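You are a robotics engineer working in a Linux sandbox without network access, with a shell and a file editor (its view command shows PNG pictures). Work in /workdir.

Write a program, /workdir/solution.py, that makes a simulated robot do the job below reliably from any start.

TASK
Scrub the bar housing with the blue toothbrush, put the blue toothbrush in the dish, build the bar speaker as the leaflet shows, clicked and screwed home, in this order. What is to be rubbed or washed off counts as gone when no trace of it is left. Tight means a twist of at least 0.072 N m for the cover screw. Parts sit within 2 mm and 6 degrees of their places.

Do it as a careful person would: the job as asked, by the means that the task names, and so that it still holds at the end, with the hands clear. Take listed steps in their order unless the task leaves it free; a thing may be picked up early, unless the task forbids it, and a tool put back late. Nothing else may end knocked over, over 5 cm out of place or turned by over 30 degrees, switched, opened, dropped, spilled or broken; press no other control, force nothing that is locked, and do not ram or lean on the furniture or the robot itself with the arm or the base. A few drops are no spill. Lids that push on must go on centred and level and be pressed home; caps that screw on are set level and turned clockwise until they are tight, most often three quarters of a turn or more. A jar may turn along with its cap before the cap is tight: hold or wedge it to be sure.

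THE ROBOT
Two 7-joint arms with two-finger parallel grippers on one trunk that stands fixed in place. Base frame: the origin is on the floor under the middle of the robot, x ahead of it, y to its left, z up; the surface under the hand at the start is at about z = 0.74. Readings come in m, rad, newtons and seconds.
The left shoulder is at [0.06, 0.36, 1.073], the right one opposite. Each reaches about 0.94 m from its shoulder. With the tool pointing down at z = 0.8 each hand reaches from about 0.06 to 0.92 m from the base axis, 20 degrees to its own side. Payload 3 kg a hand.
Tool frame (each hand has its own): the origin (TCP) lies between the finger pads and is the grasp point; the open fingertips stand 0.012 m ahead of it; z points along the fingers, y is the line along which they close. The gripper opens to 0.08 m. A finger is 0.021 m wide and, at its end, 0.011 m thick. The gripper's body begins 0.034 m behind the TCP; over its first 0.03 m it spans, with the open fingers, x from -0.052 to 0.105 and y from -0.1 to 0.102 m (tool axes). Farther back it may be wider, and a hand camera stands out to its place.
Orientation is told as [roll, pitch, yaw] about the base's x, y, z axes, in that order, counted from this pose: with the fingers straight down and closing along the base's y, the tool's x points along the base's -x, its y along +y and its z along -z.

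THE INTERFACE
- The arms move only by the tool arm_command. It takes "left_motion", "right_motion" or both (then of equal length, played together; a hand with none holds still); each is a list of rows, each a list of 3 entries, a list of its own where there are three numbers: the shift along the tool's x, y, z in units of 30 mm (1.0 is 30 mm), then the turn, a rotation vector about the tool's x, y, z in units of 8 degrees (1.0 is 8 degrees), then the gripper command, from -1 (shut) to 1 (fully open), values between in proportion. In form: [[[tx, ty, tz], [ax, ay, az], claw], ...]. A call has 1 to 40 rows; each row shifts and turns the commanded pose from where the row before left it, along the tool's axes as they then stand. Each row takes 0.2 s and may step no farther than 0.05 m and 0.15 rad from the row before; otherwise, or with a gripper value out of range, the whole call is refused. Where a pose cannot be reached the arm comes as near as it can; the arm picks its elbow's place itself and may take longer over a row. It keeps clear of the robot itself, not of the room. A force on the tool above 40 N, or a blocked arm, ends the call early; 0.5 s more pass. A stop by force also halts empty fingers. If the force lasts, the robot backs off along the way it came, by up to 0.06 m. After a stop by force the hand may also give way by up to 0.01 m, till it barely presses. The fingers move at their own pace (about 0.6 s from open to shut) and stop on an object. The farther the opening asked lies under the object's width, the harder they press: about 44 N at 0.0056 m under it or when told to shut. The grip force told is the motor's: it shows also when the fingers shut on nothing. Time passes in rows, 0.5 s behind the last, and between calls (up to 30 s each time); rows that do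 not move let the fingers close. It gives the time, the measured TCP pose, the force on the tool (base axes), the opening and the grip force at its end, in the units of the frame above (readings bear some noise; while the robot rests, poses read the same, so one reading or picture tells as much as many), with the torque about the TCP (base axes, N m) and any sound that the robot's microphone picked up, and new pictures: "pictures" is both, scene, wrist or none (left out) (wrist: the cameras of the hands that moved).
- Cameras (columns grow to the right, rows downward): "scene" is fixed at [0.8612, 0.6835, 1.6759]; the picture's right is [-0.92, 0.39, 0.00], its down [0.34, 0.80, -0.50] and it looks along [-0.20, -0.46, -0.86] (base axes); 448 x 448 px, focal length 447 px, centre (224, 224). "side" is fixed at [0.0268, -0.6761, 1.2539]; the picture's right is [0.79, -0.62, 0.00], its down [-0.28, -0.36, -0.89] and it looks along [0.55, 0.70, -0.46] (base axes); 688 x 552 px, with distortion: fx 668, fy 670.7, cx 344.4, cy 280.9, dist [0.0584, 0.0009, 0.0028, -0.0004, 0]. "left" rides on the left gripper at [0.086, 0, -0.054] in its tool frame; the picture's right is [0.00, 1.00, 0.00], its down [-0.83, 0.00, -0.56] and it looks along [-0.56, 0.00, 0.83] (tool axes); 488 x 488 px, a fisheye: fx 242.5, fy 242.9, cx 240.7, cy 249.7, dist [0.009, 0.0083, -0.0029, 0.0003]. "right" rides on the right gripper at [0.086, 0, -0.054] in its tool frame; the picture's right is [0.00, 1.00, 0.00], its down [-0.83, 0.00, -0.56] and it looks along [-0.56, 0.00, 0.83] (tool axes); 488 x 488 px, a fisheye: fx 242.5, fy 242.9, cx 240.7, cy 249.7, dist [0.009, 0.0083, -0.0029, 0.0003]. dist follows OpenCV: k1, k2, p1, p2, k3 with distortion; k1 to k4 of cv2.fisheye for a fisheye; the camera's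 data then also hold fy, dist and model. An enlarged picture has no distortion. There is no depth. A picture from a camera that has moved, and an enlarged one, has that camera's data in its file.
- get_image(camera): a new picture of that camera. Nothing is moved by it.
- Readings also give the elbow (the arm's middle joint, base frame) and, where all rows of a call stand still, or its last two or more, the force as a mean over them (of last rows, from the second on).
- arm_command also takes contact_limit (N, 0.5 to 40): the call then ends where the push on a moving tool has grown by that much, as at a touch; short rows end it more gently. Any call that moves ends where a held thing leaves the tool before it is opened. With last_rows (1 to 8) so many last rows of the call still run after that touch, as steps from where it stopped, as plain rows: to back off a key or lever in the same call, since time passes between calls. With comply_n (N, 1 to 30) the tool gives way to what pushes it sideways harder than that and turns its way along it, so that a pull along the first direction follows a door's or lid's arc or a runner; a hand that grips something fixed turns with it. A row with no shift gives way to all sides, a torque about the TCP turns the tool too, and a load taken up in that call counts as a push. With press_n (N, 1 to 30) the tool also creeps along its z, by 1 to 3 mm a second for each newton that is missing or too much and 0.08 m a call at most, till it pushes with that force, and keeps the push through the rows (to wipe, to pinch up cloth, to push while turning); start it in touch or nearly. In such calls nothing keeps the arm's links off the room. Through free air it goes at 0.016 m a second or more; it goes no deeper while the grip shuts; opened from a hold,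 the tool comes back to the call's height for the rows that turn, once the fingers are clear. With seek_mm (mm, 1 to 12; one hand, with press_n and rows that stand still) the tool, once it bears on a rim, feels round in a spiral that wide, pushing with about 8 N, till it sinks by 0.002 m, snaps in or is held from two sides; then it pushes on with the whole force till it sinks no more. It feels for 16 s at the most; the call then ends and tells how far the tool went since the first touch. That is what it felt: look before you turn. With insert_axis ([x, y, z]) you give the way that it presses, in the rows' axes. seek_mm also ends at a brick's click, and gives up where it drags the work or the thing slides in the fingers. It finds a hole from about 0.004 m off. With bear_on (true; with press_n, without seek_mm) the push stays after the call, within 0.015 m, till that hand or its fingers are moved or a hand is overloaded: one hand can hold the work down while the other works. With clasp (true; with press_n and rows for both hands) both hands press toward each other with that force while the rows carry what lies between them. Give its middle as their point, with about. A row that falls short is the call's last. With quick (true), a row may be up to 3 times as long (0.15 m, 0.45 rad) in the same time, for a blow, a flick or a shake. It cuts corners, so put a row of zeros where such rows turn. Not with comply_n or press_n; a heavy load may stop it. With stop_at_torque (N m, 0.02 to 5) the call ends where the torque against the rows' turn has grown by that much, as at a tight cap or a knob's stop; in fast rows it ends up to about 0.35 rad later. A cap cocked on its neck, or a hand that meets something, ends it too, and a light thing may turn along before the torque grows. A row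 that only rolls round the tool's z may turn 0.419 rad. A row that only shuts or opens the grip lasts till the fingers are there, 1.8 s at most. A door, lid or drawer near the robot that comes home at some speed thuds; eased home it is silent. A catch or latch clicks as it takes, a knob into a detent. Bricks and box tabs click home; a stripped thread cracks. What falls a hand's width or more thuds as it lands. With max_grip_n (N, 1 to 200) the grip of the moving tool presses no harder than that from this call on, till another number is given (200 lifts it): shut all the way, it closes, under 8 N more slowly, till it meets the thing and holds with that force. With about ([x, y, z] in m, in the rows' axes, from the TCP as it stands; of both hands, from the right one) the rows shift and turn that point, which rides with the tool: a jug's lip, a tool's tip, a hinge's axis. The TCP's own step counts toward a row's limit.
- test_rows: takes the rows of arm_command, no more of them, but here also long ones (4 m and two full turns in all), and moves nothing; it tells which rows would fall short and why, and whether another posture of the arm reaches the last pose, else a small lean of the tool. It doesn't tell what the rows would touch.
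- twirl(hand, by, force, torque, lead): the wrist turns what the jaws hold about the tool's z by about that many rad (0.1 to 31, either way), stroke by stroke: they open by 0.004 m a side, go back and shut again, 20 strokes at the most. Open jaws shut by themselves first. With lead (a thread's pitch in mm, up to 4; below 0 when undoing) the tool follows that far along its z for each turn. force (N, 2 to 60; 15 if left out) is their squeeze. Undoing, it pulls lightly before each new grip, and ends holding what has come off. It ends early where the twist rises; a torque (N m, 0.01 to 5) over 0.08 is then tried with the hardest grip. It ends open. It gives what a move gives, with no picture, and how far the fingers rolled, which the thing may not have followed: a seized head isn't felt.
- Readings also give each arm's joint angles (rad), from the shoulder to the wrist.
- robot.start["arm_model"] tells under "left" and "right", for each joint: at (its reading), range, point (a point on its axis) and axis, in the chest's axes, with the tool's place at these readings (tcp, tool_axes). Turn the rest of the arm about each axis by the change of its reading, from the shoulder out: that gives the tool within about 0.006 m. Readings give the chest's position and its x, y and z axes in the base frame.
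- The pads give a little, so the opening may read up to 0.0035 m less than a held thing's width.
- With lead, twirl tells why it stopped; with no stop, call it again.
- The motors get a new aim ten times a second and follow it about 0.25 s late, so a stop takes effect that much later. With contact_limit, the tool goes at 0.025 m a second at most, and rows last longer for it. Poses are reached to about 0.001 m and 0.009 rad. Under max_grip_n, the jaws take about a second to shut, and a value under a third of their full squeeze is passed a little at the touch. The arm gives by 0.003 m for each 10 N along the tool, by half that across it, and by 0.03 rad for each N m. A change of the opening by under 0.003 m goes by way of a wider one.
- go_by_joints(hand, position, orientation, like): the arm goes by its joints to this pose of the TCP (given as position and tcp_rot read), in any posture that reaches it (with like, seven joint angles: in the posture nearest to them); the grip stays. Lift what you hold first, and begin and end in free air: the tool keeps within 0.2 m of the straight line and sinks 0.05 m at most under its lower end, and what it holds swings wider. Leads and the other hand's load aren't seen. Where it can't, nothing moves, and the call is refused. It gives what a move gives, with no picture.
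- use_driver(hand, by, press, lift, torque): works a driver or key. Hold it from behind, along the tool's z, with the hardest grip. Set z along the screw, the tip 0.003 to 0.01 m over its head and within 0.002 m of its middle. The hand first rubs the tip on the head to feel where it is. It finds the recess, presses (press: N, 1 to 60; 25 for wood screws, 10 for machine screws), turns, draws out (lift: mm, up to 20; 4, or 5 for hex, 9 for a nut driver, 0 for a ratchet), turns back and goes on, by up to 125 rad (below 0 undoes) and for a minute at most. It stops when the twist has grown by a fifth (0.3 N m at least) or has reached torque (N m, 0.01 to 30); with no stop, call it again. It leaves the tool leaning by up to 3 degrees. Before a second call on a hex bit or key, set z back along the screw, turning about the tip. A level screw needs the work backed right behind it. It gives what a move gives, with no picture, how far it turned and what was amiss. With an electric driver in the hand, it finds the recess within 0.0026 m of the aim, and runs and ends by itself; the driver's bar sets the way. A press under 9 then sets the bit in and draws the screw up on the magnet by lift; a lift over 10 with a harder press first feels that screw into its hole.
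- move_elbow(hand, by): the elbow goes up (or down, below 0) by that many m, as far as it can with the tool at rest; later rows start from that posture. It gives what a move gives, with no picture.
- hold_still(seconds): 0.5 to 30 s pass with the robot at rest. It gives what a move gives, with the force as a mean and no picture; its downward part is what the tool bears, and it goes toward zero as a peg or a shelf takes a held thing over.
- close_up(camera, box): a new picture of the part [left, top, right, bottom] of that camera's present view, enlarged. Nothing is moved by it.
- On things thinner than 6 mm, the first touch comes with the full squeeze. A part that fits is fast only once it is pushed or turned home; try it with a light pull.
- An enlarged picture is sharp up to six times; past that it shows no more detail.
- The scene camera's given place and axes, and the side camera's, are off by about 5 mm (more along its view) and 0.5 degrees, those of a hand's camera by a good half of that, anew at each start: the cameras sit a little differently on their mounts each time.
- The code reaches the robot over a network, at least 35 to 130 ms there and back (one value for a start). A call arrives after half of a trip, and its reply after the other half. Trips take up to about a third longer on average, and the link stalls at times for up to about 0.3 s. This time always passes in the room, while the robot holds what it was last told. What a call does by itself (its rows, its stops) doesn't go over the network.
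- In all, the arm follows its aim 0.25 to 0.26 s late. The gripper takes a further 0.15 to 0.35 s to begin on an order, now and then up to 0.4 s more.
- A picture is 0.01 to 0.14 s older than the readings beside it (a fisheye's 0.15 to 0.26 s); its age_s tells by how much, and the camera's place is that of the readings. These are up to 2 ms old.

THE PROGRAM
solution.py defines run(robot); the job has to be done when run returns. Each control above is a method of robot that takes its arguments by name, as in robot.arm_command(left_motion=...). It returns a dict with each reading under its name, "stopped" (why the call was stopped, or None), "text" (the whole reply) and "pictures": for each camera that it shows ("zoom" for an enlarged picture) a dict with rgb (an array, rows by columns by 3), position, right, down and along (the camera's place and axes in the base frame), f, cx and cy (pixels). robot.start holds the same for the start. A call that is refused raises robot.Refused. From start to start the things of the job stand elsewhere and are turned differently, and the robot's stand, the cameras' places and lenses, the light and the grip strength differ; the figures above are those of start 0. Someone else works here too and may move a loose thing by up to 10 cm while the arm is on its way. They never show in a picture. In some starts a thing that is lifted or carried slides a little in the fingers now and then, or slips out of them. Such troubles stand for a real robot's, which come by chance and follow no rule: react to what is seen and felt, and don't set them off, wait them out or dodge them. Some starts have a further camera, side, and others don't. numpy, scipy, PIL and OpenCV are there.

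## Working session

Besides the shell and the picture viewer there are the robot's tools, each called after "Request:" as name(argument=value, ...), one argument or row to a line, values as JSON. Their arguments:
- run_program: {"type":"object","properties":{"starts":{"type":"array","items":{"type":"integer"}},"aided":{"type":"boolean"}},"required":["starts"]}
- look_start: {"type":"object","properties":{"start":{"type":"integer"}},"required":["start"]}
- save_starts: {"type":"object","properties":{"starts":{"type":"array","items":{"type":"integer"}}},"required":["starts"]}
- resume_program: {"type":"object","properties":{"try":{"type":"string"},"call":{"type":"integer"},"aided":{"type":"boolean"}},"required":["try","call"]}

Start 0 reads:
time_s: 0.0
left_position: [0.5217, 0.1902, 1.0735]
left_tcp_rot: [0.0, 0.0, -0.002]
left_force: [0.6, 0.0, -0.7]
left_torque: [0.03, 0.01, -0.01]
left_opening: 0.0799
left_grip_force: 0.1
left_joint angles: [0.264, -0.166, 0.086, 2.251, 0.016, 1.056, 0.339]
left_elbow: [0.0864, 0.3468, 1.3986]
right_position: [0.5434, -0.198, 1.0681]
right_tcp_rot: [0.0, 0.0, 0.0]
right_force: [-0.6, -0.2, 0.5]
right_torque: [-0.02, 0.01, 0.06]
right_opening: 0.0798
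right_grip_force: 0.1
right_joint angles: [0.225, -0.108, 0.096, 2.203, 0.012, 1.045, 0.314]
right_elbow: [0.1023, -0.3418, 1.3947]
chest position: [0.0, -0.0, 1.073]
chest axes: [[1.0, -0.0002, 0.0], [0.0002, 1.0, 0.0], [0.0, 0.0, 1.0]]
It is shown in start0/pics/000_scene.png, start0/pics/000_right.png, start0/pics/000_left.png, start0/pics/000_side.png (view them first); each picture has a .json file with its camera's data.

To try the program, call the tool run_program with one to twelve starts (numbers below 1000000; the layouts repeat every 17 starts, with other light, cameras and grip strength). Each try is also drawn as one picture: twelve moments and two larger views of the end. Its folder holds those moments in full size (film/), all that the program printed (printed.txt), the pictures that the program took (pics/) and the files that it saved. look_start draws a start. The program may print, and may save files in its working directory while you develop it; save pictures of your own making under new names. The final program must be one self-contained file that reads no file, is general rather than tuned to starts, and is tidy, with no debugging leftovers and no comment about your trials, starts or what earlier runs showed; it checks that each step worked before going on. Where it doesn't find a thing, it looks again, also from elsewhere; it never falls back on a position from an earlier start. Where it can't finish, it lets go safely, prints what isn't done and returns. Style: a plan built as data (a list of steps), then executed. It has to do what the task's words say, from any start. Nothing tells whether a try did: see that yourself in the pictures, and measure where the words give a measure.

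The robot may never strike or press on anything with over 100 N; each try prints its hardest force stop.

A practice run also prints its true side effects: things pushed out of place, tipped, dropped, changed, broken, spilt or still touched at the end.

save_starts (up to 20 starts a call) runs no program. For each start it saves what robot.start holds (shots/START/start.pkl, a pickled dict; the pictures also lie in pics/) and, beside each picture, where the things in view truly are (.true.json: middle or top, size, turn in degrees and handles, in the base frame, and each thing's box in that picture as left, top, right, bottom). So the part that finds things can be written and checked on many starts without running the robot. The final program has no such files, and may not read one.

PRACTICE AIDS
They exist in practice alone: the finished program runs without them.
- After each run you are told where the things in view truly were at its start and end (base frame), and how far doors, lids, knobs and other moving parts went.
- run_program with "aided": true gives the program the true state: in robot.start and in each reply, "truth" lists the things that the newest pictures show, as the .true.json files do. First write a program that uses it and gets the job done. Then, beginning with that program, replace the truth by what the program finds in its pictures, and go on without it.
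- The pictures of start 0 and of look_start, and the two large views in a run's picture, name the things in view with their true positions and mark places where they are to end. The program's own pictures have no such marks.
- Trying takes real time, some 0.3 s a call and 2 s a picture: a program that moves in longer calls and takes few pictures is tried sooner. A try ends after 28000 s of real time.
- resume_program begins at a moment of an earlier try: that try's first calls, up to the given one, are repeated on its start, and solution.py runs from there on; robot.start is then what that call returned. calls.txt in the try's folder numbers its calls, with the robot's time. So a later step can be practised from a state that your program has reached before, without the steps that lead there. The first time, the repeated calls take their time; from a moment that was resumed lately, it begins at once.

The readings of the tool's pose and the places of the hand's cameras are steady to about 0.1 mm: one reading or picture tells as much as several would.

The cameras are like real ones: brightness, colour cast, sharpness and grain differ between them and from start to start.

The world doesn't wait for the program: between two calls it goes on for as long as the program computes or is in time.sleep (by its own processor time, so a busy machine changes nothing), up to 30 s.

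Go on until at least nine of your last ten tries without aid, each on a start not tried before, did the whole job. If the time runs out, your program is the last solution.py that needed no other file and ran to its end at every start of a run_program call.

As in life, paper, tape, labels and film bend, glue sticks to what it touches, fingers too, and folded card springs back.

```bash
cd /workdir; ls -laR . | head -60; cat start0/pics/*.json; nproc; free -g; python3 -c "import cv2, scipy, numpy, sys; print(cv2.__version__, scipy.__version__, numpy.__version__, sys.version)"
```

```text
.:
total 16
drwxr-xr-x  4 agent agent 4096 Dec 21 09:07 .
drwxr-xr-x 22 root  root  4096 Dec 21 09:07 ..
drwxr-xr-x  2 agent agent 4096 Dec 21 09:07 pics
drwxr-xr-x  3 agent agent 4096 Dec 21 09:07 start0

./pics:
total 8
drwxr-xr-x 2 agent agent 4096 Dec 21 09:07 .
drwxr-xr-x 4 agent agent 4096 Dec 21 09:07 ..

./start0:
total 12
drwxr-xr-x 3 agent agent 4096 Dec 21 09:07 .
drwxr-xr-x 4 agent agent 4096 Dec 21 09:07 ..
drwxr-xr-x 2 agent agent 4096 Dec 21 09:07 pics

./start0/pics:
total 1464
drwxr-xr-x 2 agent agent   4096 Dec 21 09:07 .
drwxr-xr-x 3 agent agent   4096 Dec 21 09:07 ..
-rw-r--r-- 1 agent agent    270 Jan  1  1970 000_left.json
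-rw-r--r-- 1 agent agent 311216 Jan  1  1970 000_left.png
-rw-r--r-- 1 agent agent    271 Jan  1  1970 000_right.json
-rw-r--r-- 1 agent agent 304175 Jan  1  1970 000_right.png
-rw-r--r-- 1 agent agent    198 Jan  1  1970 000_scene.json
-rw-r--r-- 1 agent agent 324880 Jan  1  1970 000_scene.png
-rw-r--r-- 1 agent agent    277 Jan  1  1970 000_side.json
-rw-r--r-- 1 agent agent 524931 Jan  1  1970 000_side.png
{"position": [0.4349, 0.1896, 1.1277], "right": [0.0011, 1.0, 0.0015], "down": [0.8268, -0.0017, 0.5626], "along": [0.5626, 0.0006, -0.8268], "f": 242.5, "cx": 240.7, "cy": 249.7, "fy": 242.9, "dist": [0.009, 0.0083, -0.0029, 0.0003], "model": "fisheye", "age_s": 0.166}{"position": [0.4554, -0.1977, 1.1215], "right": [-0.0001, 1.0, 0.001], "down": [0.8268, -0.0004, 0.5626], "along": [0.5626, 0.0008, -0.8268], "f": 242.5, "cx": 240.7, "cy": 249.7, "fy": 242.9, "dist": [0.009, 0.0083, -0.0029, 0.0003], "model": "fisheye", "age_s": 0.185}{"position": [0.8612, 0.6835, 1.6759], "right": [-0.9213, 0.3889, 0.0], "down": [0.3362, 0.7965, -0.5025], "along": [-0.1954, -0.4629, -0.8646], "f": 447.4, "cx": 224.0, "cy": 224.0, "age_s": 0.118}{"position": [0.0268, -0.6761, 1.2539], "right": [0.7879, -0.6158, 0.0], "down": [-0.2822, -0.3611, -0.8888], "along": [0.5474, 0.7003, -0.4583], "f": 668.0, "cx": 344.4, "cy": 280.9, "fy": 670.7, "dist": [0.0584, 0.0009, 0.0028, -0.0004, 0], "model": "radial", "age_s": 0.122}2
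               total        used        free      shared  buff/cache   available
Mem:               3           0           3           0           0           3
Swap:              0           0           0
4.12.0 1.16.1 2.3.5 3.13.15 (main, Aug  5 2026, 12:25:43) [GCC 15.3.0]
```

View /workdir/start0/pics/000_scene.png

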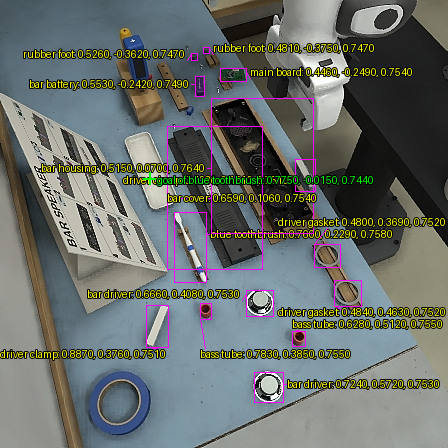

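View /workdir/start0/pics/000_right.png

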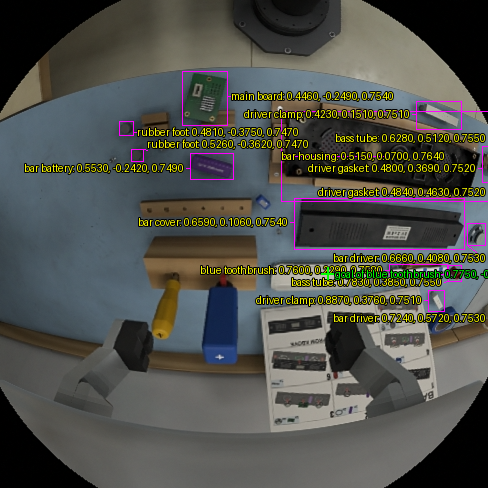

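View /workdir/start0/pics/000_left.png

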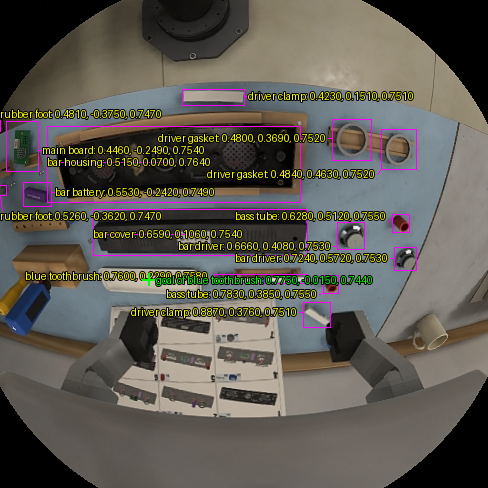

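View /workdir/start0/pics/000_side.png

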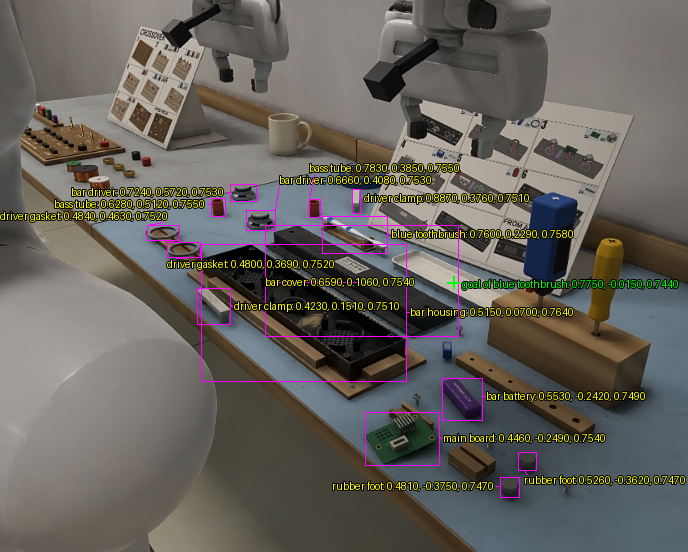

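Request:
save_starts(
  starts=[0,1,2,3,4,5,6,7,8,9,10,11,12,13,14,15,16],
)

```text
shots/0: start.pkl, pics/000_scene.true.json, pics/000_right.true.json, pics/000_left.true.json, pics/000_side.true.json
shots/1: start.pkl, pics/000_scene.true.json, pics/000_right.true.json, pics/000_left.true.json, pics/000_side.true.json
shots/2: start.pkl, pics/000_scene.true.json, pics/000_right.true.json, pics/000_left.true.json, pics/000_side.true.json
shots/3: start.pkl, pics/000_scene.true.json, pics/000_right.true.json, pics/000_left.true.json, pics/000_side.true.json
shots/4: start.pkl, pics/000_scene.true.json, pics/000_right.true.json, pics/000_left.true.json, pics/000_side.true.json
shots/5: start.pkl, pics/000_scene.true.json, pics/000_right.true.json, pics/000_left.true.json, pics/000_side.true.json
shots/6: start.pkl, pics/000_scene.true.json, pics/000_right.true.json, pics/000_left.true.json, pics/000_side.true.json
shots/7: start.pkl, pics/000_scene.true.json, pics/000_right.true.json, pics/000_left.true.json, pics/000_side.true.json
shots/8: start.pkl, pics/000_scene.true.json, pics/000_right.true.json, pics/000_left.true.json, pics/000_side.true.json
shots/9: start.pkl, pics/000_scene.true.json, pics/000_right.true.json, pics/000_left.true.json, pics/000_side.true.json
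shots/10: start.pkl, pics/000_scene.true.json, pics/000_right.true.json, pics/000_left.true.json, pics/000_side.true.json
shots/11: start.pkl, pics/000_scene.true.json, pics/000_right.true.json, pics/000_left.true.json, pics/000_side.true.json
shots/12: start.pkl, pics/000_scene.true.json, pics/000_right.true.json, pics/000_left.true.json, pics/000_side.true.json
shots/13: start.pkl, pics/000_scene.true.json, pics/000_right.true.json, pics/000_left.true.json, pics/000_side.true.json
shots/14: start.pkl, pics/000_scene.true.json, pics/000_right.true.json, pics/000_left.true.json, pics/000_side.true.json
shots/15: start.pkl, pics/000_scene.true.json, pics/000_right.true.json, pics/000_left.true.json, pics/000_side.true.json
shots/16: start.pkl, pics/000_scene.true.json, pics/000_right.true.json, pics/000_left.true.json, pics/000_side.true.json
```

```bash
cd /workdir; ls shots/0 shots/0/pics; cat shots/0/pics/000_scene.true.json; echo; python3 -c "
import pickle
d=pickle.load(open('shots/0/start.pkl','rb'))
for k,v in d.items():
    if k=='pictures':
        for c,p in v.items(): print(c,{a:(b.shape if hasattr(b,'shape') and b.ndim>1 else b) for a,b in p.items()})
    else: print(k,v)
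"
```

```text
shots/0:
pics
start.pkl

shots/0/pics:
000_left.json
000_left.png
000_left.true.json
000_right.json
000_right.png
000_right.true.json
000_scene.json
000_scene.png
000_scene.true.json
000_side.json
000_side.png
000_side.true.json
{"time_s": 0.0, "things": [{"name": "blue toothbrush", "centre": [0.76, 0.229, 0.758], "size": [0.189, 0.013, 0.018], "yaw": -90.0, "tilt": 180, "foot_top_z": [0.749, 0.767], "box": [174, 212, 206, 282]}, {"name": "bar housing", "centre": [0.515, 0.07, 0.764], "size": [0.4, 0.096, 0.031], "yaw": -90.0, "tilt": 0, "foot_top_z": [0.749, 0.78], "box": [211, 98, 313, 233]}, {"name": "bar dish", "top": [0.775, -0.015, 0.744], "size": [0.228, 0.058], "yaw": -90.0}, {"name": "bar cover", "centre": [0.659, 0.106, 0.754], "size": [0.4, 0.096, 0.028], "yaw": -90.0, "tilt": 0, "foot_top_z": [0.74, 0.767], "box": [167, 126, 262, 269]}, {"name": "driver gasket", "centre": [0.484, 0.463, 0.752], "size": [0.058, 0.058, 0.005], "yaw": -92.0, "tilt": 0, "foot_top_z": [0.75, 0.755], "box": [334, 280, 361, 306]}, {"name": "bar driver", "centre": [0.666, 0.408, 0.753], "size": [0.058, 0.058, 0.026], "yaw": 30.0, "tilt": 0, "foot_top_z": [0.74, 0.766], "box": [246, 290, 273, 316]}, {"name": "bass tube", "centre": [0.628, 0.512, 0.755], "size": [0.023, 0.023, 0.031], "yaw": -124.0, "tilt": 0, "foot_top_z": [0.74, 0.771], "box": [292, 331, 305, 346]}, {"name": "driver gasket", "centre": [0.48, 0.369, 0.752], "size": [0.058, 0.058, 0.005], "yaw": -90.0, "tilt": 0, "foot_top_z": [0.75, 0.755], "box": [314, 244, 340, 267]}, {"name": "bar driver", "centre": [0.724, 0.572, 0.753], "size": [0.058, 0.058, 0.026], "yaw": 50.0, "tilt": 0, "foot_top_z": [0.74, 0.766], "box": [254, 372, 283, 402]}, {"name": "bass tube", "centre": [0.783, 0.385, 0.755], "size": [0.023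, 0.023, 0.031], "yaw": 30.0, "tilt": 0, "foot_top_z": [0.74, 0.771], "box": [200, 303, 211, 319]}, {"name": "bar battery", "centre": [0.553, -0.242, 0.749], "size": [0.022, 0.064, 0.018], "yaw": -18.0, "tilt": 0, "foot_top_z": [0.74, 0.758], "box": [195, 76, 204, 96]}, {"name": "main board", "centre": [0.446, -0.249, 0.754], "size": [0.07, 0.05, 0.015], "yaw": 166.0, "tilt": 10, "foot_top_z": [0.74, 0.768], "box": [220, 68, 246, 81]}, {"name": "driver clamp", "centre": [0.423, 0.151, 0.751], "size": [0.086, 0.016, 0.022], "yaw": -94.0, "tilt": 0, "foot_top_z": [0.74, 0.762], "box": [295, 159, 315, 191]}, {"name": "rubber foot", "centre": [0.526, -0.362, 0.747], "size": [0.018, 0.018, 0.015], "yaw": -3.0, "tilt": 0, "foot_top_z": [0.74, 0.755], "box": [191, 53, 197, 60]}, {"name": "driver clamp", "centre": [0.887, 0.376, 0.751], "size": [0.086, 0.016, 0.022], "yaw": -130.0, "tilt": 0, "foot_top_z": [0.74, 0.762], "box": [146, 305, 168, 347]}, {"name": "rubber foot", "centre": [0.481, -0.375, 0.747], "size": [0.018, 0.018, 0.015], "yaw": -113.0, "tilt": 0, "foot_top_z": [0.74, 0.755], "box": [203, 47, 209, 53]}]}
stopped None
text time_s: 0.0
left_position: [0.5217, 0.1902, 1.0735]
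left_tcp_rot: [0.0, 0.0, -0.002]
left_force: [0.6, 0.0, -0.7]
left_torque: [0.03, 0.01, -0.01]
left_opening: 0.0799
left_grip_force: 0.1
left_joint angles: [0.264, -0.166, 0.086, 2.251, 0.016, 1.056, 0.339]
left_elbow: [0.0864, 0.3468, 1.3986]
right_position: [0.5434, -0.198, 1.0681]
right_tcp_rot: [0.0, 0.0, 0.0]
right_force: [-0.6, -0.2, 0.5]
right_torque: [-0.02, 0.01, 0.06]
right_opening: 0.0798
right_grip_force: 0.1
right_joint angles: [0.225, -0.108, 0.096, 2.203, 0.012, 1.045, 0.314]
right_elbow: [0.1023, -0.3418, 1.3947]
chest position: [0.0, -0.0, 1.073]
chest axes: [[1.0, -0.0002, 0.0], [0.0002, 1.0, 0.0], [0.0, 0.0, 1.0]]
time_s 0.0
left_position [0.5217, 0.1902, 1.0735]
left_tcp_rot [0.0, 0.0, -0.002]
left_force [0.6, 0.0, -0.7]
left_torque [0.03, 0.01, -0.01]
left_opening 0.0799
left_grip_force 0.1
left_joint angles [0.264, -0.166, 0.086, 2.251, 0.016, 1.056, 0.339]
left_elbow [0.0864, 0.3468, 1.3986]
right_position [0.5434, -0.198, 1.0681]
right_tcp_rot [0.0, 0.0, 0.0]
right_force [-0.6, -0.2, 0.5]
right_torque [-0.02, 0.01, 0.06]
right_opening 0.0798
right_grip_force 0.1
right_joint angles [0.225, -0.108, 0.096, 2.203, 0.012, 1.045, 0.314]
right_elbow [0.1023, -0.3418, 1.3947]
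chest position [0.0, -0.0, 1.073]
chest axes [[1.0, -0.0002, 0.0], [0.0002, 1.0, 0.0], [0.0, 0.0, 1.0]]
scene {'position': array([0.8612, 0.6835, 1.6759]), 'right': array([-0.9213,  0.3889,  0.    ]), 'down': array([ 0.3362,  0.7965, -0.5025]), 'along': array([-0.1954, -0.4629, -0.8646]), 'f': 447.4, 'cx': 224.0, 'cy': 224.0, 'age_s': 0.118, 'rgb': (448, 448, 3)}
right {'position': array([ 0.4554, -0.1977,  1.1215]), 'right': array([-1.e-04,  1.e+00,  1.e-03]), 'down': array([ 8.268e-01, -4.000e-04,  5.626e-01]), 'along': array([ 5.626e-01,  8.000e-04, -8.268e-01]), 'f': 242.5, 'cx': 240.7, 'cy': 249.7, 'fy': 242.9, 'dist': array([ 0.009 ,  0.0083, -0.0029,  0.0003]), 'model': 'fisheye', 'age_s': 0.185, 'rgb': (488, 488, 3)}
left {'position': array([0.4349, 0.1896, 1.1277]), 'right': array([0.0011, 1.    , 0.0015]), 'down': array([ 0.8268, -0.0017,  0.5626]), 'along': array([ 5.626e-01,  6.000e-04, -8.268e-01]), 'f': 242.5, 'cx': 240.7, 'cy': 249.7, 'fy': 242.9, 'dist': array([ 0.009 ,  0.0083, -0.0029,  0.0003]), 'model': 'fisheye', 'age_s': 0.166, 'rgb': (488, 488, 3)}
side {'position': array([ 0.0268, -0.6761,  1.2539]), 'right': array([ 0.7879, -0.6158,  0.    ]), 'down': array([-0.2822, -0.3611, -0.8888]), 'along': array([ 0.5474,  0.7003, -0.4583]), 'f': 668.0, 'cx': 344.4, 'cy': 280.9, 'fy': 670.7, 'dist': array([ 0.0584,  0.0009,  0.0028, -0.0004,  0.    ]), 'model': 'radial', 'age_s': 0.122, 'rgb': (552, 688, 3)}
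arm_model {'left': {'at': [0.26267, -0.16616, 0.08622, 2.25235, 0.01623, 1.05558, 0.33842], 'range': [[-2.86234, 2.86234], [-1.72788, 1.72788], [-2.86234, 2.86234], [0.10472, 3.03687], [-2.86234, 2.86234], [-0.57596, 3.12414], [-3.64774, 2.07694]], 'point': [[0.06, 0.36, 0.0], [0.06, 0.36, 0.0], [0.0095, 0.3736, 0.3116], [0.086, 0.3457, 0.3252], [0.4388, 0.2195, 0.2076], [0.4388, 0.2195, 0.2076], [0.5217, 0.1902, 0.1005]], 'axis': [[0.0, 0.0, -1.0], [0.2597, 0.9657, 0.0], [0.1597, -0.043, -0.9862], [0.3408, 0.94, 0.0142], [-0.8201, 0.2899, 0.4933], [0.3333, 0.9428, 0.0002], [0.0005, -0.0004, 1.0]], 'slides': [False, False, False, False, False, False, False], 'tcp': [0.5217, 0.1903, 0.0005], 'tool_axes': [[-1.0, 0.0014, 0.0005], [0.0014, 1.0, 0.0004], [-0.0005, 0.0004, -1.0]]}, 'right': {'at': [0.22462, -0.10804, 0.09617, 2.20278, 0.01204, 1.04632, 0.31433], 'range': [[-2.86234, 2.86234], [-1.72788, 1.72788], [-2.86234, 2.86234], [0.10472, 3.03687], [-2.86234, 2.86234], [-0.57596, 3.12414], [-3.64774, 2.07694]], 'point': [[0.06, -0.36, 0.0], [0.06, -0.36, 0.0], [0.0268, -0.3676, 0.3142], [0.1046, -0.3417, 0.323], [0.4597, -0.2253, 0.2021], [0.4597, -0.2253, 0.2021], [0.5434, -0.1981, 0.0951]], 'axis': [[0.0, 0.0, 1.0], [-0.2227, 0.9749, 0.0], [-0.1051, -0.024, 0.9942], [-0.3147, 0.9491, -0.0103], [0.8232, 0.2675, -0.5007], [-0.309, 0.9511, 0.0], [0.0001, 0.0001, -1.0]], 'slides': [False, False, False, False, False, False, False], 'tcp': [0.5434, -0.1981, -0.0049], 'tool_axes': [[-1.0, 0.0002, -0.0001], [0.0002, 1.0, 0.0001], [0.0001, 0.0001, -1.0]]}}
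```

```bash
cd /workdir; python3 -c "
from PIL import Image
for cam,n in (('scene',448),('left',488),('right',488)):
  for part,rng in (('a',range(0,9)),('b',range(9,17))):
    im=Image.new('RGB',(n*3,n*3))
    for i,s in enumerate(rng):
        p=Image.open(f'shots/{s}/pics/000_{cam}.png'); im.paste(p,(n*(i%3),n*(i//3)))
    im.save(f'/tmp/m_{cam}_{part}.png')
"
python3 - <<'E'
import json,glob
for s in range(17):
    things={}
    for f in glob.glob(f'/workdir/shots/{s}/pics/*.true.json'):
        for t in json.load(open(f))['things']:
            things[(t['name'],tuple(t.get('centre',t.get('top'))))]=t
    print('---',s)
    for k,t in sorted(things.items()):
        print(' ',k[0],k[1],t['size'],t['yaw'],t.get('tilt'), {a:b for a,b in t.items() if a not in ('name','centre','top','size','yaw','tilt','box','foot_top_z')} or '')
    if s>2: break
E
```

```text
--- 0
  bar battery (0.553, -0.242, 0.749) [0.022, 0.064, 0.018] -18.0 0 
  bar cover (0.659, 0.106, 0.754) [0.4, 0.096, 0.028] -90.0 0 
  bar dish (0.775, -0.015, 0.744) [0.228, 0.058] -90.0 None 
  bar driver (0.666, 0.408, 0.753) [0.058, 0.058, 0.026] 30.0 0 
  bar driver (0.724, 0.572, 0.753) [0.058, 0.058, 0.026] 50.0 0 
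  bar housing (0.515, 0.07, 0.764) [0.4, 0.096, 0.031] -90.0 0 
  bass tube (0.628, 0.512, 0.755) [0.023, 0.023, 0.031] -124.0 0 
  bass tube (0.783, 0.385, 0.755) [0.023, 0.023, 0.031] 30.0 0 
  blue toothbrush (0.76, 0.229, 0.758) [0.189, 0.013, 0.018] -90.0 180 
  driver clamp (0.423, 0.151, 0.751) [0.086, 0.016, 0.022] -94.0 0 
  driver clamp (0.887, 0.376, 0.751) [0.086, 0.016, 0.022] -130.0 0 
  driver gasket (0.48, 0.369, 0.752) [0.058, 0.058, 0.005] -90.0 0 
  driver gasket (0.484, 0.463, 0.752) [0.058, 0.058, 0.005] -92.0 0 
  main board (0.446, -0.249, 0.754) [0.07, 0.05, 0.015] 166.0 10 
  rubber foot (0.481, -0.375, 0.747) [0.018, 0.018, 0.015] -113.0 0 
  rubber foot (0.526, -0.362, 0.747) [0.018, 0.018, 0.015] -3.0 0 
--- 1
  bar battery (0.434, -0.24, 0.749) [0.022, 0.064, 0.018] 22.0 0 
  bar cover (0.57, 0.107, 0.754) [0.4, 0.096, 0.028] -88.0 0 
  bar dish (0.675, -0.015, 0.744) [0.228, 0.058] -90.0 None 
  bar driver (0.55, 0.426, 0.753) [0.058, 0.058, 0.026] 97.0 0 
  bar driver (0.762, 0.361, 0.753) [0.058, 0.058, 0.026] 6.0 0 
  bar housing (0.415, 0.07, 0.764) [0.4, 0.096, 0.031] -90.0 0 
  bass tube (0.558, 0.347, 0.755) [0.023, 0.023, 0.031] -127.0 0 
  bass tube (0.695, 0.556, 0.755) [0.023, 0.023, 0.031] -91.0 0 
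  blue toothbrush (0.66, 0.229, 0.758) [0.189, 0.013, 0.018] -90.0 180 
  driver clamp (0.481, 0.538, 0.751) [0.086, 0.016, 0.022] -124.0 0 
  driver clamp (0.655, 0.458, 0.751) [0.086, 0.016, 0.022] -80.0 0 
  driver gasket (0.38, 0.374, 0.752) [0.058, 0.058, 0.005] -85.0 0 
  driver gasket (0.38, 0.464, 0.752) [0.058, 0.058, 0.005] -95.0 0 
  main board (0.354, -0.262, 0.755) [0.07, 0.05, 0.015] -170.0 12 
  rubber foot (0.436, -0.399, 0.747) [0.018, 0.018, 0.015] -37.0 0 
  rubber foot (0.592, -0.409, 0.747) [0.018, 0.018, 0.015] 82.0 0 
--- 2
  bar battery (0.602, -0.383, 0.749) [0.022, 0.064, 0.018] -131.0 0 
  bar cover (0.697, -0.032, 0.754) [0.4, 0.096, 0.028] -94.0 0 
  bar dish (0.825, -0.115, 0.744) [0.228, 0.058] -90.0 None 
  bar driver (0.625, 0.407, 0.753) [0.058, 0.058, 0.026] 110.0 0 
  bar driver (0.656, 0.304, 0.753) [0.058, 0.058, 0.026] -62.0 0 
  bar housing (0.565, -0.03, 0.764) [0.4, 0.096, 0.031] -90.0 0 
  bass tube (0.726, 0.392, 0.755) [0.023, 0.023, 0.031] 98.0 0 
  bass tube (0.741, 0.275, 0.755) [0.023, 0.023, 0.031] 152.0 0 
  blue toothbrush (0.81, 0.129, 0.758) [0.189, 0.013, 0.018] -90.0 180 
  driver clamp (0.697, 0.217, 0.751) [0.086, 0.016, 0.022] -29.0 0 
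  driver clamp (0.905, 0.289, 0.751) [0.086, 0.016, 0.022] -32.0 0 
  driver gasket (0.53, 0.361, 0.752) [0.058, 0.058, 0.005] -90.0 0 
  driver gasket (0.531, 0.272, 0.752) [0.058, 0.058, 0.005] -82.0 0 
  main board (0.518, -0.284, 0.756) [0.07, 0.05, 0.015] 107.0 3 
  rubber foot (0.567, -0.564, 0.747) [0.018, 0.018, 0.015] 35.0 0 
  rubber foot (0.609, -0.477, 0.747) [0.018, 0.018, 0.015] -50.0 0 
--- 3
  bar battery (0.876, -0.42, 0.749) [0.022, 0.064, 0.018] 92.0 0 
  bar cover (0.691, -0.046, 0.754) [0.4, 0.096, 0.028] -90.0 0 
  bar dish (0.825, -0.115, 0.744) [0.228, 0.058] -90.0 None 
  bar driver (0.611, 0.248, 0.753) [0.058, 0.058, 0.026] 72.0 0 
  bar driver (0.642, 0.359, 0.753) [0.058, 0.058, 0.026] -9.0 0 
  bar housing (0.565, -0.03, 0.764) [0.4, 0.096, 0.031] -90.0 0 
  bass tube (0.639, 0.459, 0.755) [0.023, 0.023, 0.031] -14.0 0 
  bass tube (0.684, 0.47, 0.755) [0.023, 0.023, 0.031] -6.0 0 
  blue toothbrush (0.81, 0.129, 0.758) [0.189, 0.013, 0.018] -90.0 180 
  driver clamp (0.79, 0.297, 0.751) [0.086, 0.016, 0.022] -76.0 0 
  driver clamp (0.863, 0.378, 0.751) [0.086, 0.016, 0.022] -112.0 0 
  driver gasket (0.53, 0.269, 0.752) [0.058, 0.058, 0.005] -90.0 0 
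  driver gasket (0.538, 0.366, 0.752) [0.058, 0.058, 0.005] -90.0 0 
  main board (0.523, -0.488, 0.747) [0.07, 0.05, 0.015] -89.0 0 
  rubber foot (0.583, -0.287, 0.747) [0.018, 0.018, 0.015] -111.0 0 
  rubber foot (0.634, -0.384, 0.747) [0.018, 0.018, 0.015] -83.0 0 
```

View /tmp/m_scene_a.png

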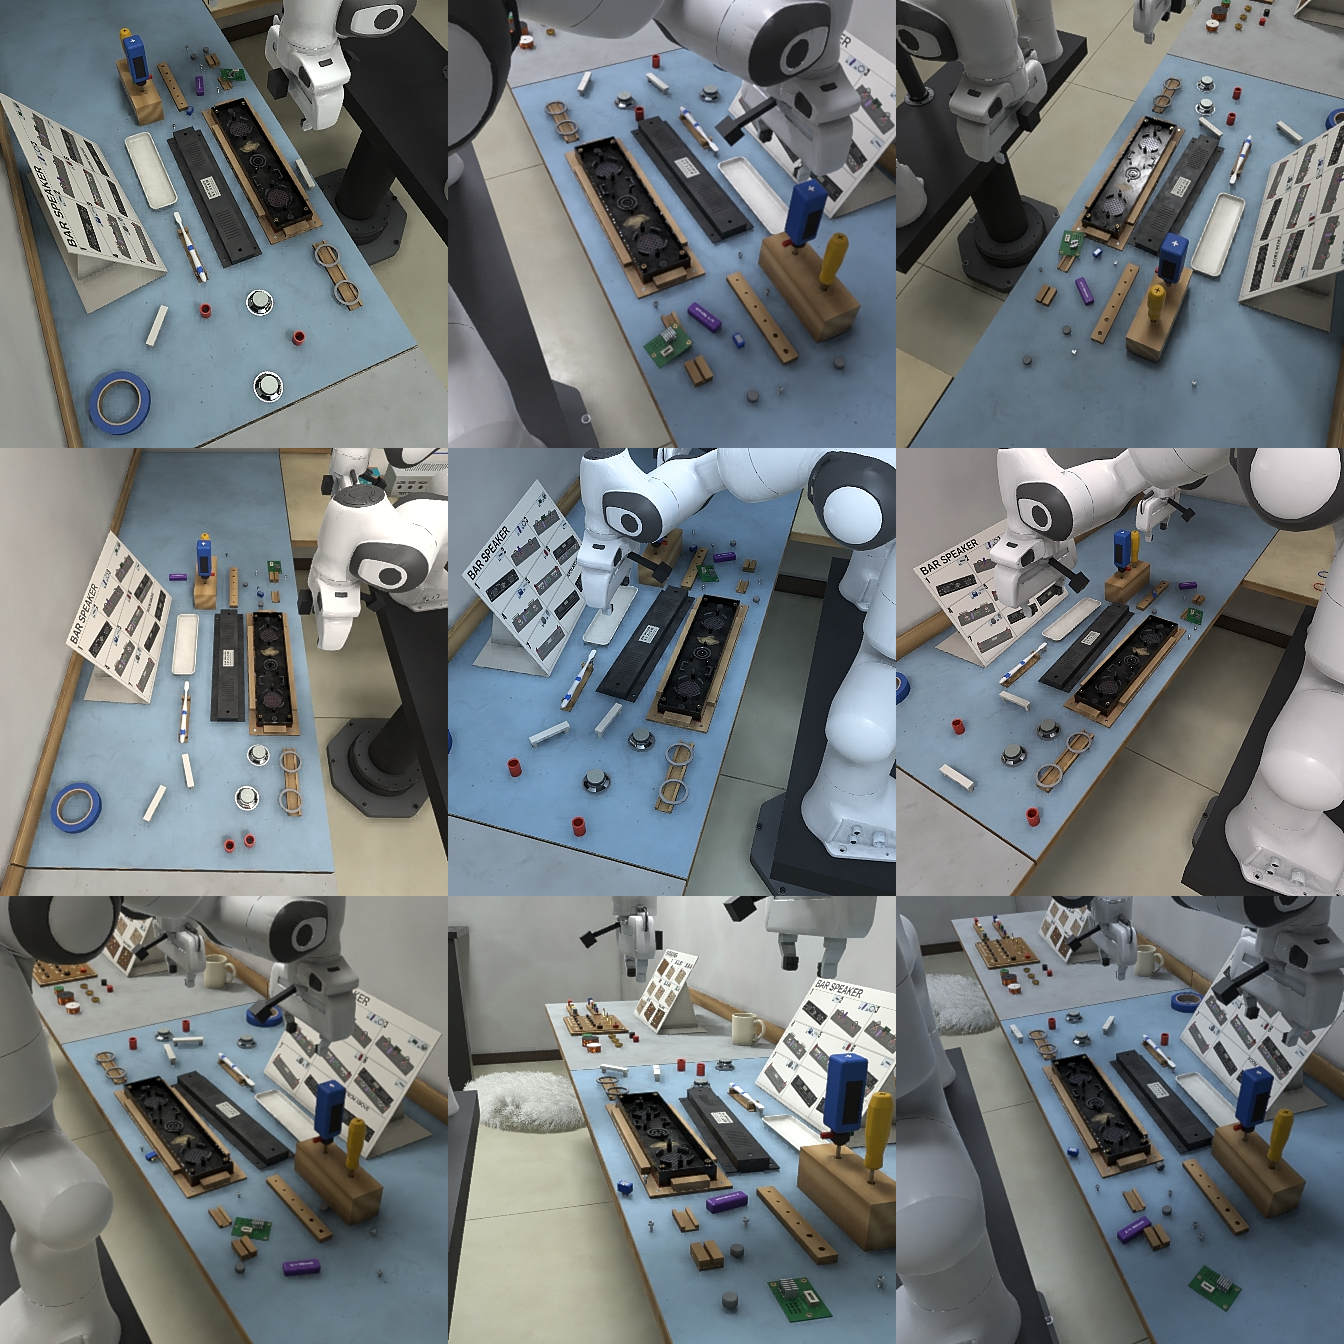

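```bash
cd /workdir; mkdir -p dev; cat > dev/lib0.py <<'E'
import numpy as np, cv2, pickle
from scipy.spatial.transform import Rotation as Rot
R0=np.diag([-1.,1,-1])
def rot(rpy): return Rot.from_euler('xyz',rpy).as_matrix()@R0
def rpy(R): return Rot.from_matrix(R@R0.T).as_euler('xyz')
class B:
    def __init__(s,robot):
        s.r=robot; s.last=robot.start; s.claw={'left':1.,'right':1.}
        for h in s.claw: s.claw[h]=1. if s.last[h+'_grip_force']<2 and s.last[h+'_opening']>0.07 else (-1. if s.last[h+'_grip_force']>2 else s.last[h+'_opening']/0.04-1)
    def pose(s,h): return np.array(s.last[h+'_position']),rot(s.last[h+'_tcp_rot'])
    def rows(s,h,p,R,claw=None,step=0.04,astep=0.13):
        p0,Ra=s.pose(h)
        rv=Rot.from_matrix(Ra.T@R).as_rotvec()
        n=int(max(1,np.ceil(np.linalg.norm(p-p0)/step),np.ceil(np.linalg.norm(rv)/astep)))
        if claw is not None: s.claw[h]=claw
        out=[]
        for i in range(n):
            Ri=Ra@Rot.from_rotvec(rv*i/n).as_matrix()
            out.append([list(Ri.T@(p-p0)/n/0.03),list(rv/n/np.radians(8)),s.claw[h]])
        return out
    def go(s,h,p,R=None,claw=None,step=0.04,**k):
        p=np.array(p,float)
        if R is None: R=s.pose(h)[1]
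        rows=s.rows(h,p,R,claw,step)
        while rows:
            s.last=s.r.arm_command(**{h+'_motion':rows[:40]},**k); rows=rows[40:]
            if s.last['stopped']: print('STOP',s.last['stopped']); break
        return s.last
def save(pic,name):
    cv2.imwrite(name+'.png',pic['rgb'][...,::-1]); pickle.dump(pic,open(name+'.pkl','wb'))
E
cat > solution.py <<'E'
import sys, os
sys.path.insert(0,'/workdir/dev')
from lib0 import *
def run(robot):
    print(os.getcwd(), dir(robot))
    b=B(robot)
    b.go('right',[0.5,-0.35,1.07])
    r=b.go('left',[0.70,0.06,1.02],rot([0,-0.45,0]))
    print(r['text'])
    r=robot.get_image(camera='left'); print(r['text']); print(r.keys())
    r=robot.close_up(camera='left',box=[120,100,360,340]); print(r['text']); print({k:(v.shape if k=='rgb' else v) for k,v in r['pictures']['zoom'].items()})
E
```

```text
(no output)
```

Request:
run_program(
  starts=[0],
  aided=true,
)

```text
start 0: the program ran to its end; ended at 4 s after 4 calls; force stops 0; side effects: none; picture: runs/002_start0/film.png
truly, at the start (base frame, m): blue toothbrush middle [0.76, 0.229, 0.758], turned -90.0 degrees; bar housing middle [0.515, 0.07, 0.764], turned -90.0 degrees; bar dish top [0.775, -0.015, 0.744], turned -90.0 degrees; bar cover middle [0.659, 0.106, 0.754], turned -90.0 degrees; driver gasket middle [0.484, 0.463, 0.752], turned -92.0 degrees; bar driver middle [0.666, 0.408, 0.753], turned 30.0 degrees; bass tube middle [0.628, 0.512, 0.755], turned -124.0 degrees; driver gasket middle [0.48, 0.369, 0.752], turned -90.0 degrees; bar driver middle [0.724, 0.572, 0.753], turned 50.0 degrees; bass tube middle [0.783, 0.385, 0.755], turned 30.0 degrees; bar battery middle [0.553, -0.242, 0.749], turned -18.0 degrees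; main board middle [0.446, -0.249, 0.754], turned 166.0 degrees; driver clamp middle [0.423, 0.151, 0.751], turned -94.0 degrees; rubber foot middle [0.526, -0.362, 0.747], turned -3.0 degrees; driver clamp middle [0.887, 0.376, 0.751], turned -130.0 degrees; rubber foot middle [0.481, -0.375, 0.747], turned -113.0 degrees
truly, at the end (base frame, m): blue toothbrush middle [0.76, 0.229, 0.758], turned -90.0 degrees; bar housing middle [0.515, 0.07, 0.764], turned -90.0 degrees; bar dish top [0.775, -0.015, 0.744], turned -90.0 degrees; bar cover middle [0.659, 0.106, 0.754], turned -90.0 degrees; driver gasket middle [0.484, 0.463, 0.752], turned -92.0 degrees; bar driver middle [0.666, 0.408, 0.753], turned 30.0 degrees; bass tube middle [0.628, 0.512, 0.755], turned -124.0 degrees; driver gasket middle [0.48, 0.369, 0.752], turned -90.0 degrees; bar driver middle [0.724, 0.572, 0.753], turned 50.0 degrees; bass tube middle [0.783, 0.385, 0.755], turned 30.0 degrees; bar battery middle [0.553, -0.242, 0.749], turned -18.0 degrees; main board middle [0.446, -0.249, 0.754], turned 166.0 degrees; driver clamp middle [0.423, 0.151, 0.751], turned -94.0 degrees; rubber foot middle [0.526, -0.362, 0.747], turned -3.0 degrees; driver clamp middle [0.887, 0.376, 0.751], turned -130.0 degrees; rubber foot middle [0.481, -0.375, 0.747], turned -113.0 degrees
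/workdir/runs/002_start0 ['Refused', '__class__', '__delattr__', '__dict__', '__dir__', '__doc__', '__eq__', '__firstlineno__', '__format__', '__ge__', '__getattr__', '__getattribute__', '__getstate__', '__gt__', '__hash__', '__init__', '__init_subclass__', '__le__', '__lt__', '__module__', '__ne__', '__new__', '__reduce__', '__reduce_ex__', '__repr__', '__setattr__', '__sizeof__', '__static_attributes__', '__str__', '__subclasshook__', '__weakref__', '_answer', '_n', 'start']
time_s: 4.0
left_position: [0.6982, 0.0596, 1.0189]
left_tcp_rot: [0.0, -0.45, -0.002]
left_force: [-1.1, -0.1, 0.6]
left_torque: [0.02, 0.0, -0.02]
left_opening: 0.0799
left_grip_force: 0.1
left_joint angles: [0.38, 0.361, 0.084, 1.848, -0.422, 0.564, 0.768]
left_elbow: [0.2338, 0.2852, 1.3379]
right_position: [0.4985, -0.3492, 1.0693]
right_tcp_rot: [0.0, 0.0, 0.0]
right_force: [-0.2, -0.4, 0.6]
right_torque: [-0.01, -0.02, 0.01]
right_opening: 0.0798
right_grip_force: 0.0
right_joint angles: [0.098, -0.325, -0.07, 2.424, -0.026, 1.042, 0.045]
right_elbow: [0.0369, -0.3647, 1.3977]
left joints allow a turn about the tool's z of: [4.712, -1.396]
chest position: [0.0, -0.0, 1.073]
chest axes: [[1.0, 0.0, 0.0], [0.0, 1.0, 0.0], [0.0, 0.0, 1.0]]
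taken
dict_keys(['stopped', 'text', 'taken', 'truth', 'pictures'])
1.61 times; it has an f, cx and cy of its own
{'position': array([0.5963, 0.0589, 1.0302]), 'right': array([7.e-04, 1.e+00, 8.e-04]), 'down': array([ 0.4994, -0.001 ,  0.8664]), 'along': array([ 8.664e-01, -2.000e-04, -4.994e-01]), 'f': 390.7, 'cx': 245.6, 'cy': 312.8, 'age_s': 0.176, 'rgb': (488, 488, 3)}
```

```bash
cd /workdir/runs/002_start0; ls -R; cat calls.txt
```

```text
.:
calls.txt
film
film.png
pics
printed.txt
solution.py

./film:
00_0s.png
01_0s.png
02_0s.png
03_0s.png
04_0s.png
05_0s.png
06_4s.png
07_4s.png
08_4s.png
09_4s.png
10_4s.png
11_4s.png

./pics:
000_left.json
000_left.png
000_right.json
000_right.png
000_scene.json
000_scene.png
000_side.json
000_side.png
003_left.json
003_left.png
004_zoom.json
004_zoom.png
1 1.5 s arm_command
2 4.0 s arm_command
3 4.1 s get_image
4 4.2 s close_up
```

View /workdir/runs/002_start0/pics/003_left.png

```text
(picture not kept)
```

View /workdir/runs/002_start0/pics/004_zoom.png

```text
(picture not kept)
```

```bash
cd /workdir; cat >> dev/lib0.py <<'E'
def project(pic,P):
    P=np.atleast_2d(P)-pic['position']
    x,y,z=P@pic['right'],P@pic['down'],P@pic['along']
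    if pic.get('model')=='fisheye':
        r=np.hypot(x,y); th=np.arctan2(r,z); k=pic['dist']
        d=th*(1+k[0]*th**2+k[1]*th**4+k[2]*th**6+k[3]*th**8)/np.maximum(r,1e-12)
        return np.c_[pic['cx']+pic['f']*x*d,pic['cy']+pic['fy']*y*d]
    return np.c_[pic['cx']+pic['f']*x/z,pic['cy']+pic.get('fy',pic['f'])*y/z]
def ray(pic,uv):
    uv=np.atleast_2d(np.array(uv,float))
    a=(uv[:,0]-pic['cx'])/pic['f']; b=(uv[:,1]-pic['cy'])/pic.get('fy',pic['f'])
    if pic.get('model')=='fisheye':
        rd=np.hypot(a,b); th=rd.copy(); k=pic['dist']
        for _ in range(10): th=rd/(1+k[0]*th**2+k[1]*th**4+k[2]*th**6+k[3]*th**8)
        s=np.sin(th)/np.maximum(rd,1e-12); d=np.c_[a*s,b*s,np.cos(th)]
    else: d=np.c_[a,b,np.ones_like(a)]
    d=d@np.array([pic['right'],pic['down'],pic['along']])
    return d/np.linalg.norm(d,axis=1,keepdims=True)
def onz(pic,uv,z):
    d=ray(pic,uv); return pic['position']+d*((z-pic['position'][2])/d[:,2])[:,None]
E
cat > solution.py <<'E'
import sys, os
sys.path.insert(0,'/workdir/dev')
from lib0 import *
def run(robot):
    b=B(robot)
    b.go('right',[0.5,-0.35,1.07])
    r=b.go('left',[0.76,0.02,1.08],rot([0,-0.75,0]))
    r=robot.get_image(camera='left'); 
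    for j in range(3):
      for i in range(3):
        pass
    r=robot.close_up(camera='left',box=[110,60,380,330])
    for j in range(3):
      for i in range(3):
        r=robot.close_up(camera='left',box=[125+80*i-5,85+62*j-5,125+80*i+85,85+62*j+85])
        print(r['text'])
E
```

```text
(no output)
```

Request:
run_program(
  starts=[0],
)

```text
start 0: the program ran to its end; ended at 6 s after 13 calls; force stops 0; side effects: none; picture: runs/003_start0/film.png
truly, at the start (base frame, m): blue toothbrush middle [0.76, 0.229, 0.758], turned -90.0 degrees; bar housing middle [0.515, 0.07, 0.764], turned -90.0 degrees; bar dish top [0.775, -0.015, 0.744], turned -90.0 degrees; bar cover middle [0.659, 0.106, 0.754], turned -90.0 degrees; driver gasket middle [0.484, 0.463, 0.752], turned -92.0 degrees; bar driver middle [0.666, 0.408, 0.753], turned 30.0 degrees; bass tube middle [0.628, 0.512, 0.755], turned -124.0 degrees; driver gasket middle [0.48, 0.369, 0.752], turned -90.0 degrees; bar driver middle [0.724, 0.572, 0.753], turned 50.0 degrees; bass tube middle [0.783, 0.385, 0.755], turned 30.0 degrees; bar battery middle [0.553, -0.242, 0.749], turned -18.0 degrees; main board middle [0.446, -0.249, 0.754], turned 166.0 degrees; driver clamp middle [0.423, 0.151, 0.751], turned -94.0 degrees; rubber foot middle [0.526, -0.362, 0.747], turned -3.0 degrees; driver clamp middle [0.887, 0.376, 0.751], turned -130.0 degrees; rubber foot middle [0.481, -0.375, 0.747], turned -113.0 degrees
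truly, at the end (base frame, m): blue toothbrush middle [0.76, 0.229, 0.758], turned -90.0 degrees; bar housing middle [0.515, 0.07, 0.764], turned -90.0 degrees; bar dish top [0.775, -0.015, 0.744], turned -90.0 degrees; bar cover middle [0.659, 0.106, 0.754], turned -90.0 degrees; driver gasket middle [0.484, 0.463, 0.752], turned -92.0 degrees; bar driver middle [0.666, 0.408, 0.753], turned 30.0 degrees; bass tube middle [0.628, 0.512, 0.755], turned -124.0 degrees; driver gasket middle [0.48, 0.369, 0.752], turned -90.0 degrees; bar driver middle [0.724, 0.572, 0.753], turned 50.0 degrees; bass tube middle [0.783, 0.385, 0.755], turned 30.0 degrees; bar battery middle [0.553, -0.242, 0.749], turned -18.0 degrees; main board middle [0.446, -0.249, 0.754], turned 166.0 degrees; driver clamp middle [0.423, 0.151, 0.751], turned -94.0 degrees; rubber foot middle [0.526, -0.362, 0.747], turned -3.0 degrees; driver clamp middle [0.887, 0.376, 0.751], turned -130.0 degrees; rubber foot middle [0.481, -0.375, 0.747], turned -113.0 degrees
3.44 times; it has an f, cx and cy of its own
3.97 times; it has an f, cx and cy of its own
3.36 times; it has an f, cx and cy of its own
4.41 times; it has an f, cx and cy of its own
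4.94 times; it has an f, cx and cy of its own
4.28 times; it has an f, cx and cy of its own
4.77 times; it has an f, cx and cy of its own
5.29 times; it has an f, cx and cy of its own
4.66 times; it has an f, cx and cy of its own
```

```bash
cd /workdir/runs/003_start0/pics; ls; python3 -c "
from PIL import Image
im=Image.new('RGB',(488*3,488*3))
for k in range(9):
    p=Image.open(f'{k+5:03d}_zoom.png'); im.paste(p,(488*(k%3),488*(k//3)))
im.rotate(180).save('/tmp/leaf.png')
Image.open('004_zoom.png').rotate(180).save('/tmp/leaf0.png')
"
```

```text
000_left.json
000_left.png
000_right.json
000_right.png
000_scene.json
000_scene.png
000_side.json
000_side.png
003_left.json
003_left.png
004_zoom.json
004_zoom.png
005_zoom.json
005_zoom.png
006_zoom.json
006_zoom.png
007_zoom.json
007_zoom.png
008_zoom.json
008_zoom.png
010_zoom.json
010_zoom.png
011_zoom.json
011_zoom.png
012_zoom.json
012_zoom.png
013_zoom.json
013_zoom.png
014_zoom.json
014_zoom.pngTraceback (most recent call last):
  File "<string>", line 5, in <module>
    p=Image.open(f'{k+5:03d}_zoom.png'); im.paste(p,(488*(k%3),488*(k//3)))
    fp = builtins.open(filename, "rb")
FileNotFoundError: [Errno 2] No such file or directory: '009_zoom.png'
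```

View /tmp/leaf.png

```text
The path /tmp/leaf.png does not exist. Please provide a valid path.
```

```bash
cd /workdir/runs/003_start0/pics; python3 -c "
from PIL import Image
import glob
im=Image.new('RGB',(488*3,488*3))
for k,f in enumerate(sorted(glob.glob('*zoom.png'))[1:]):
    p=Image.open(f); im.paste(p,(488*(k%3),488*(k//3)))
im.rotate(180).save('/tmp/leaf.png')
Image.open('004_zoom.png').rotate(180).save('/tmp/leaf0.png')
"
```

```text
(no output)
```

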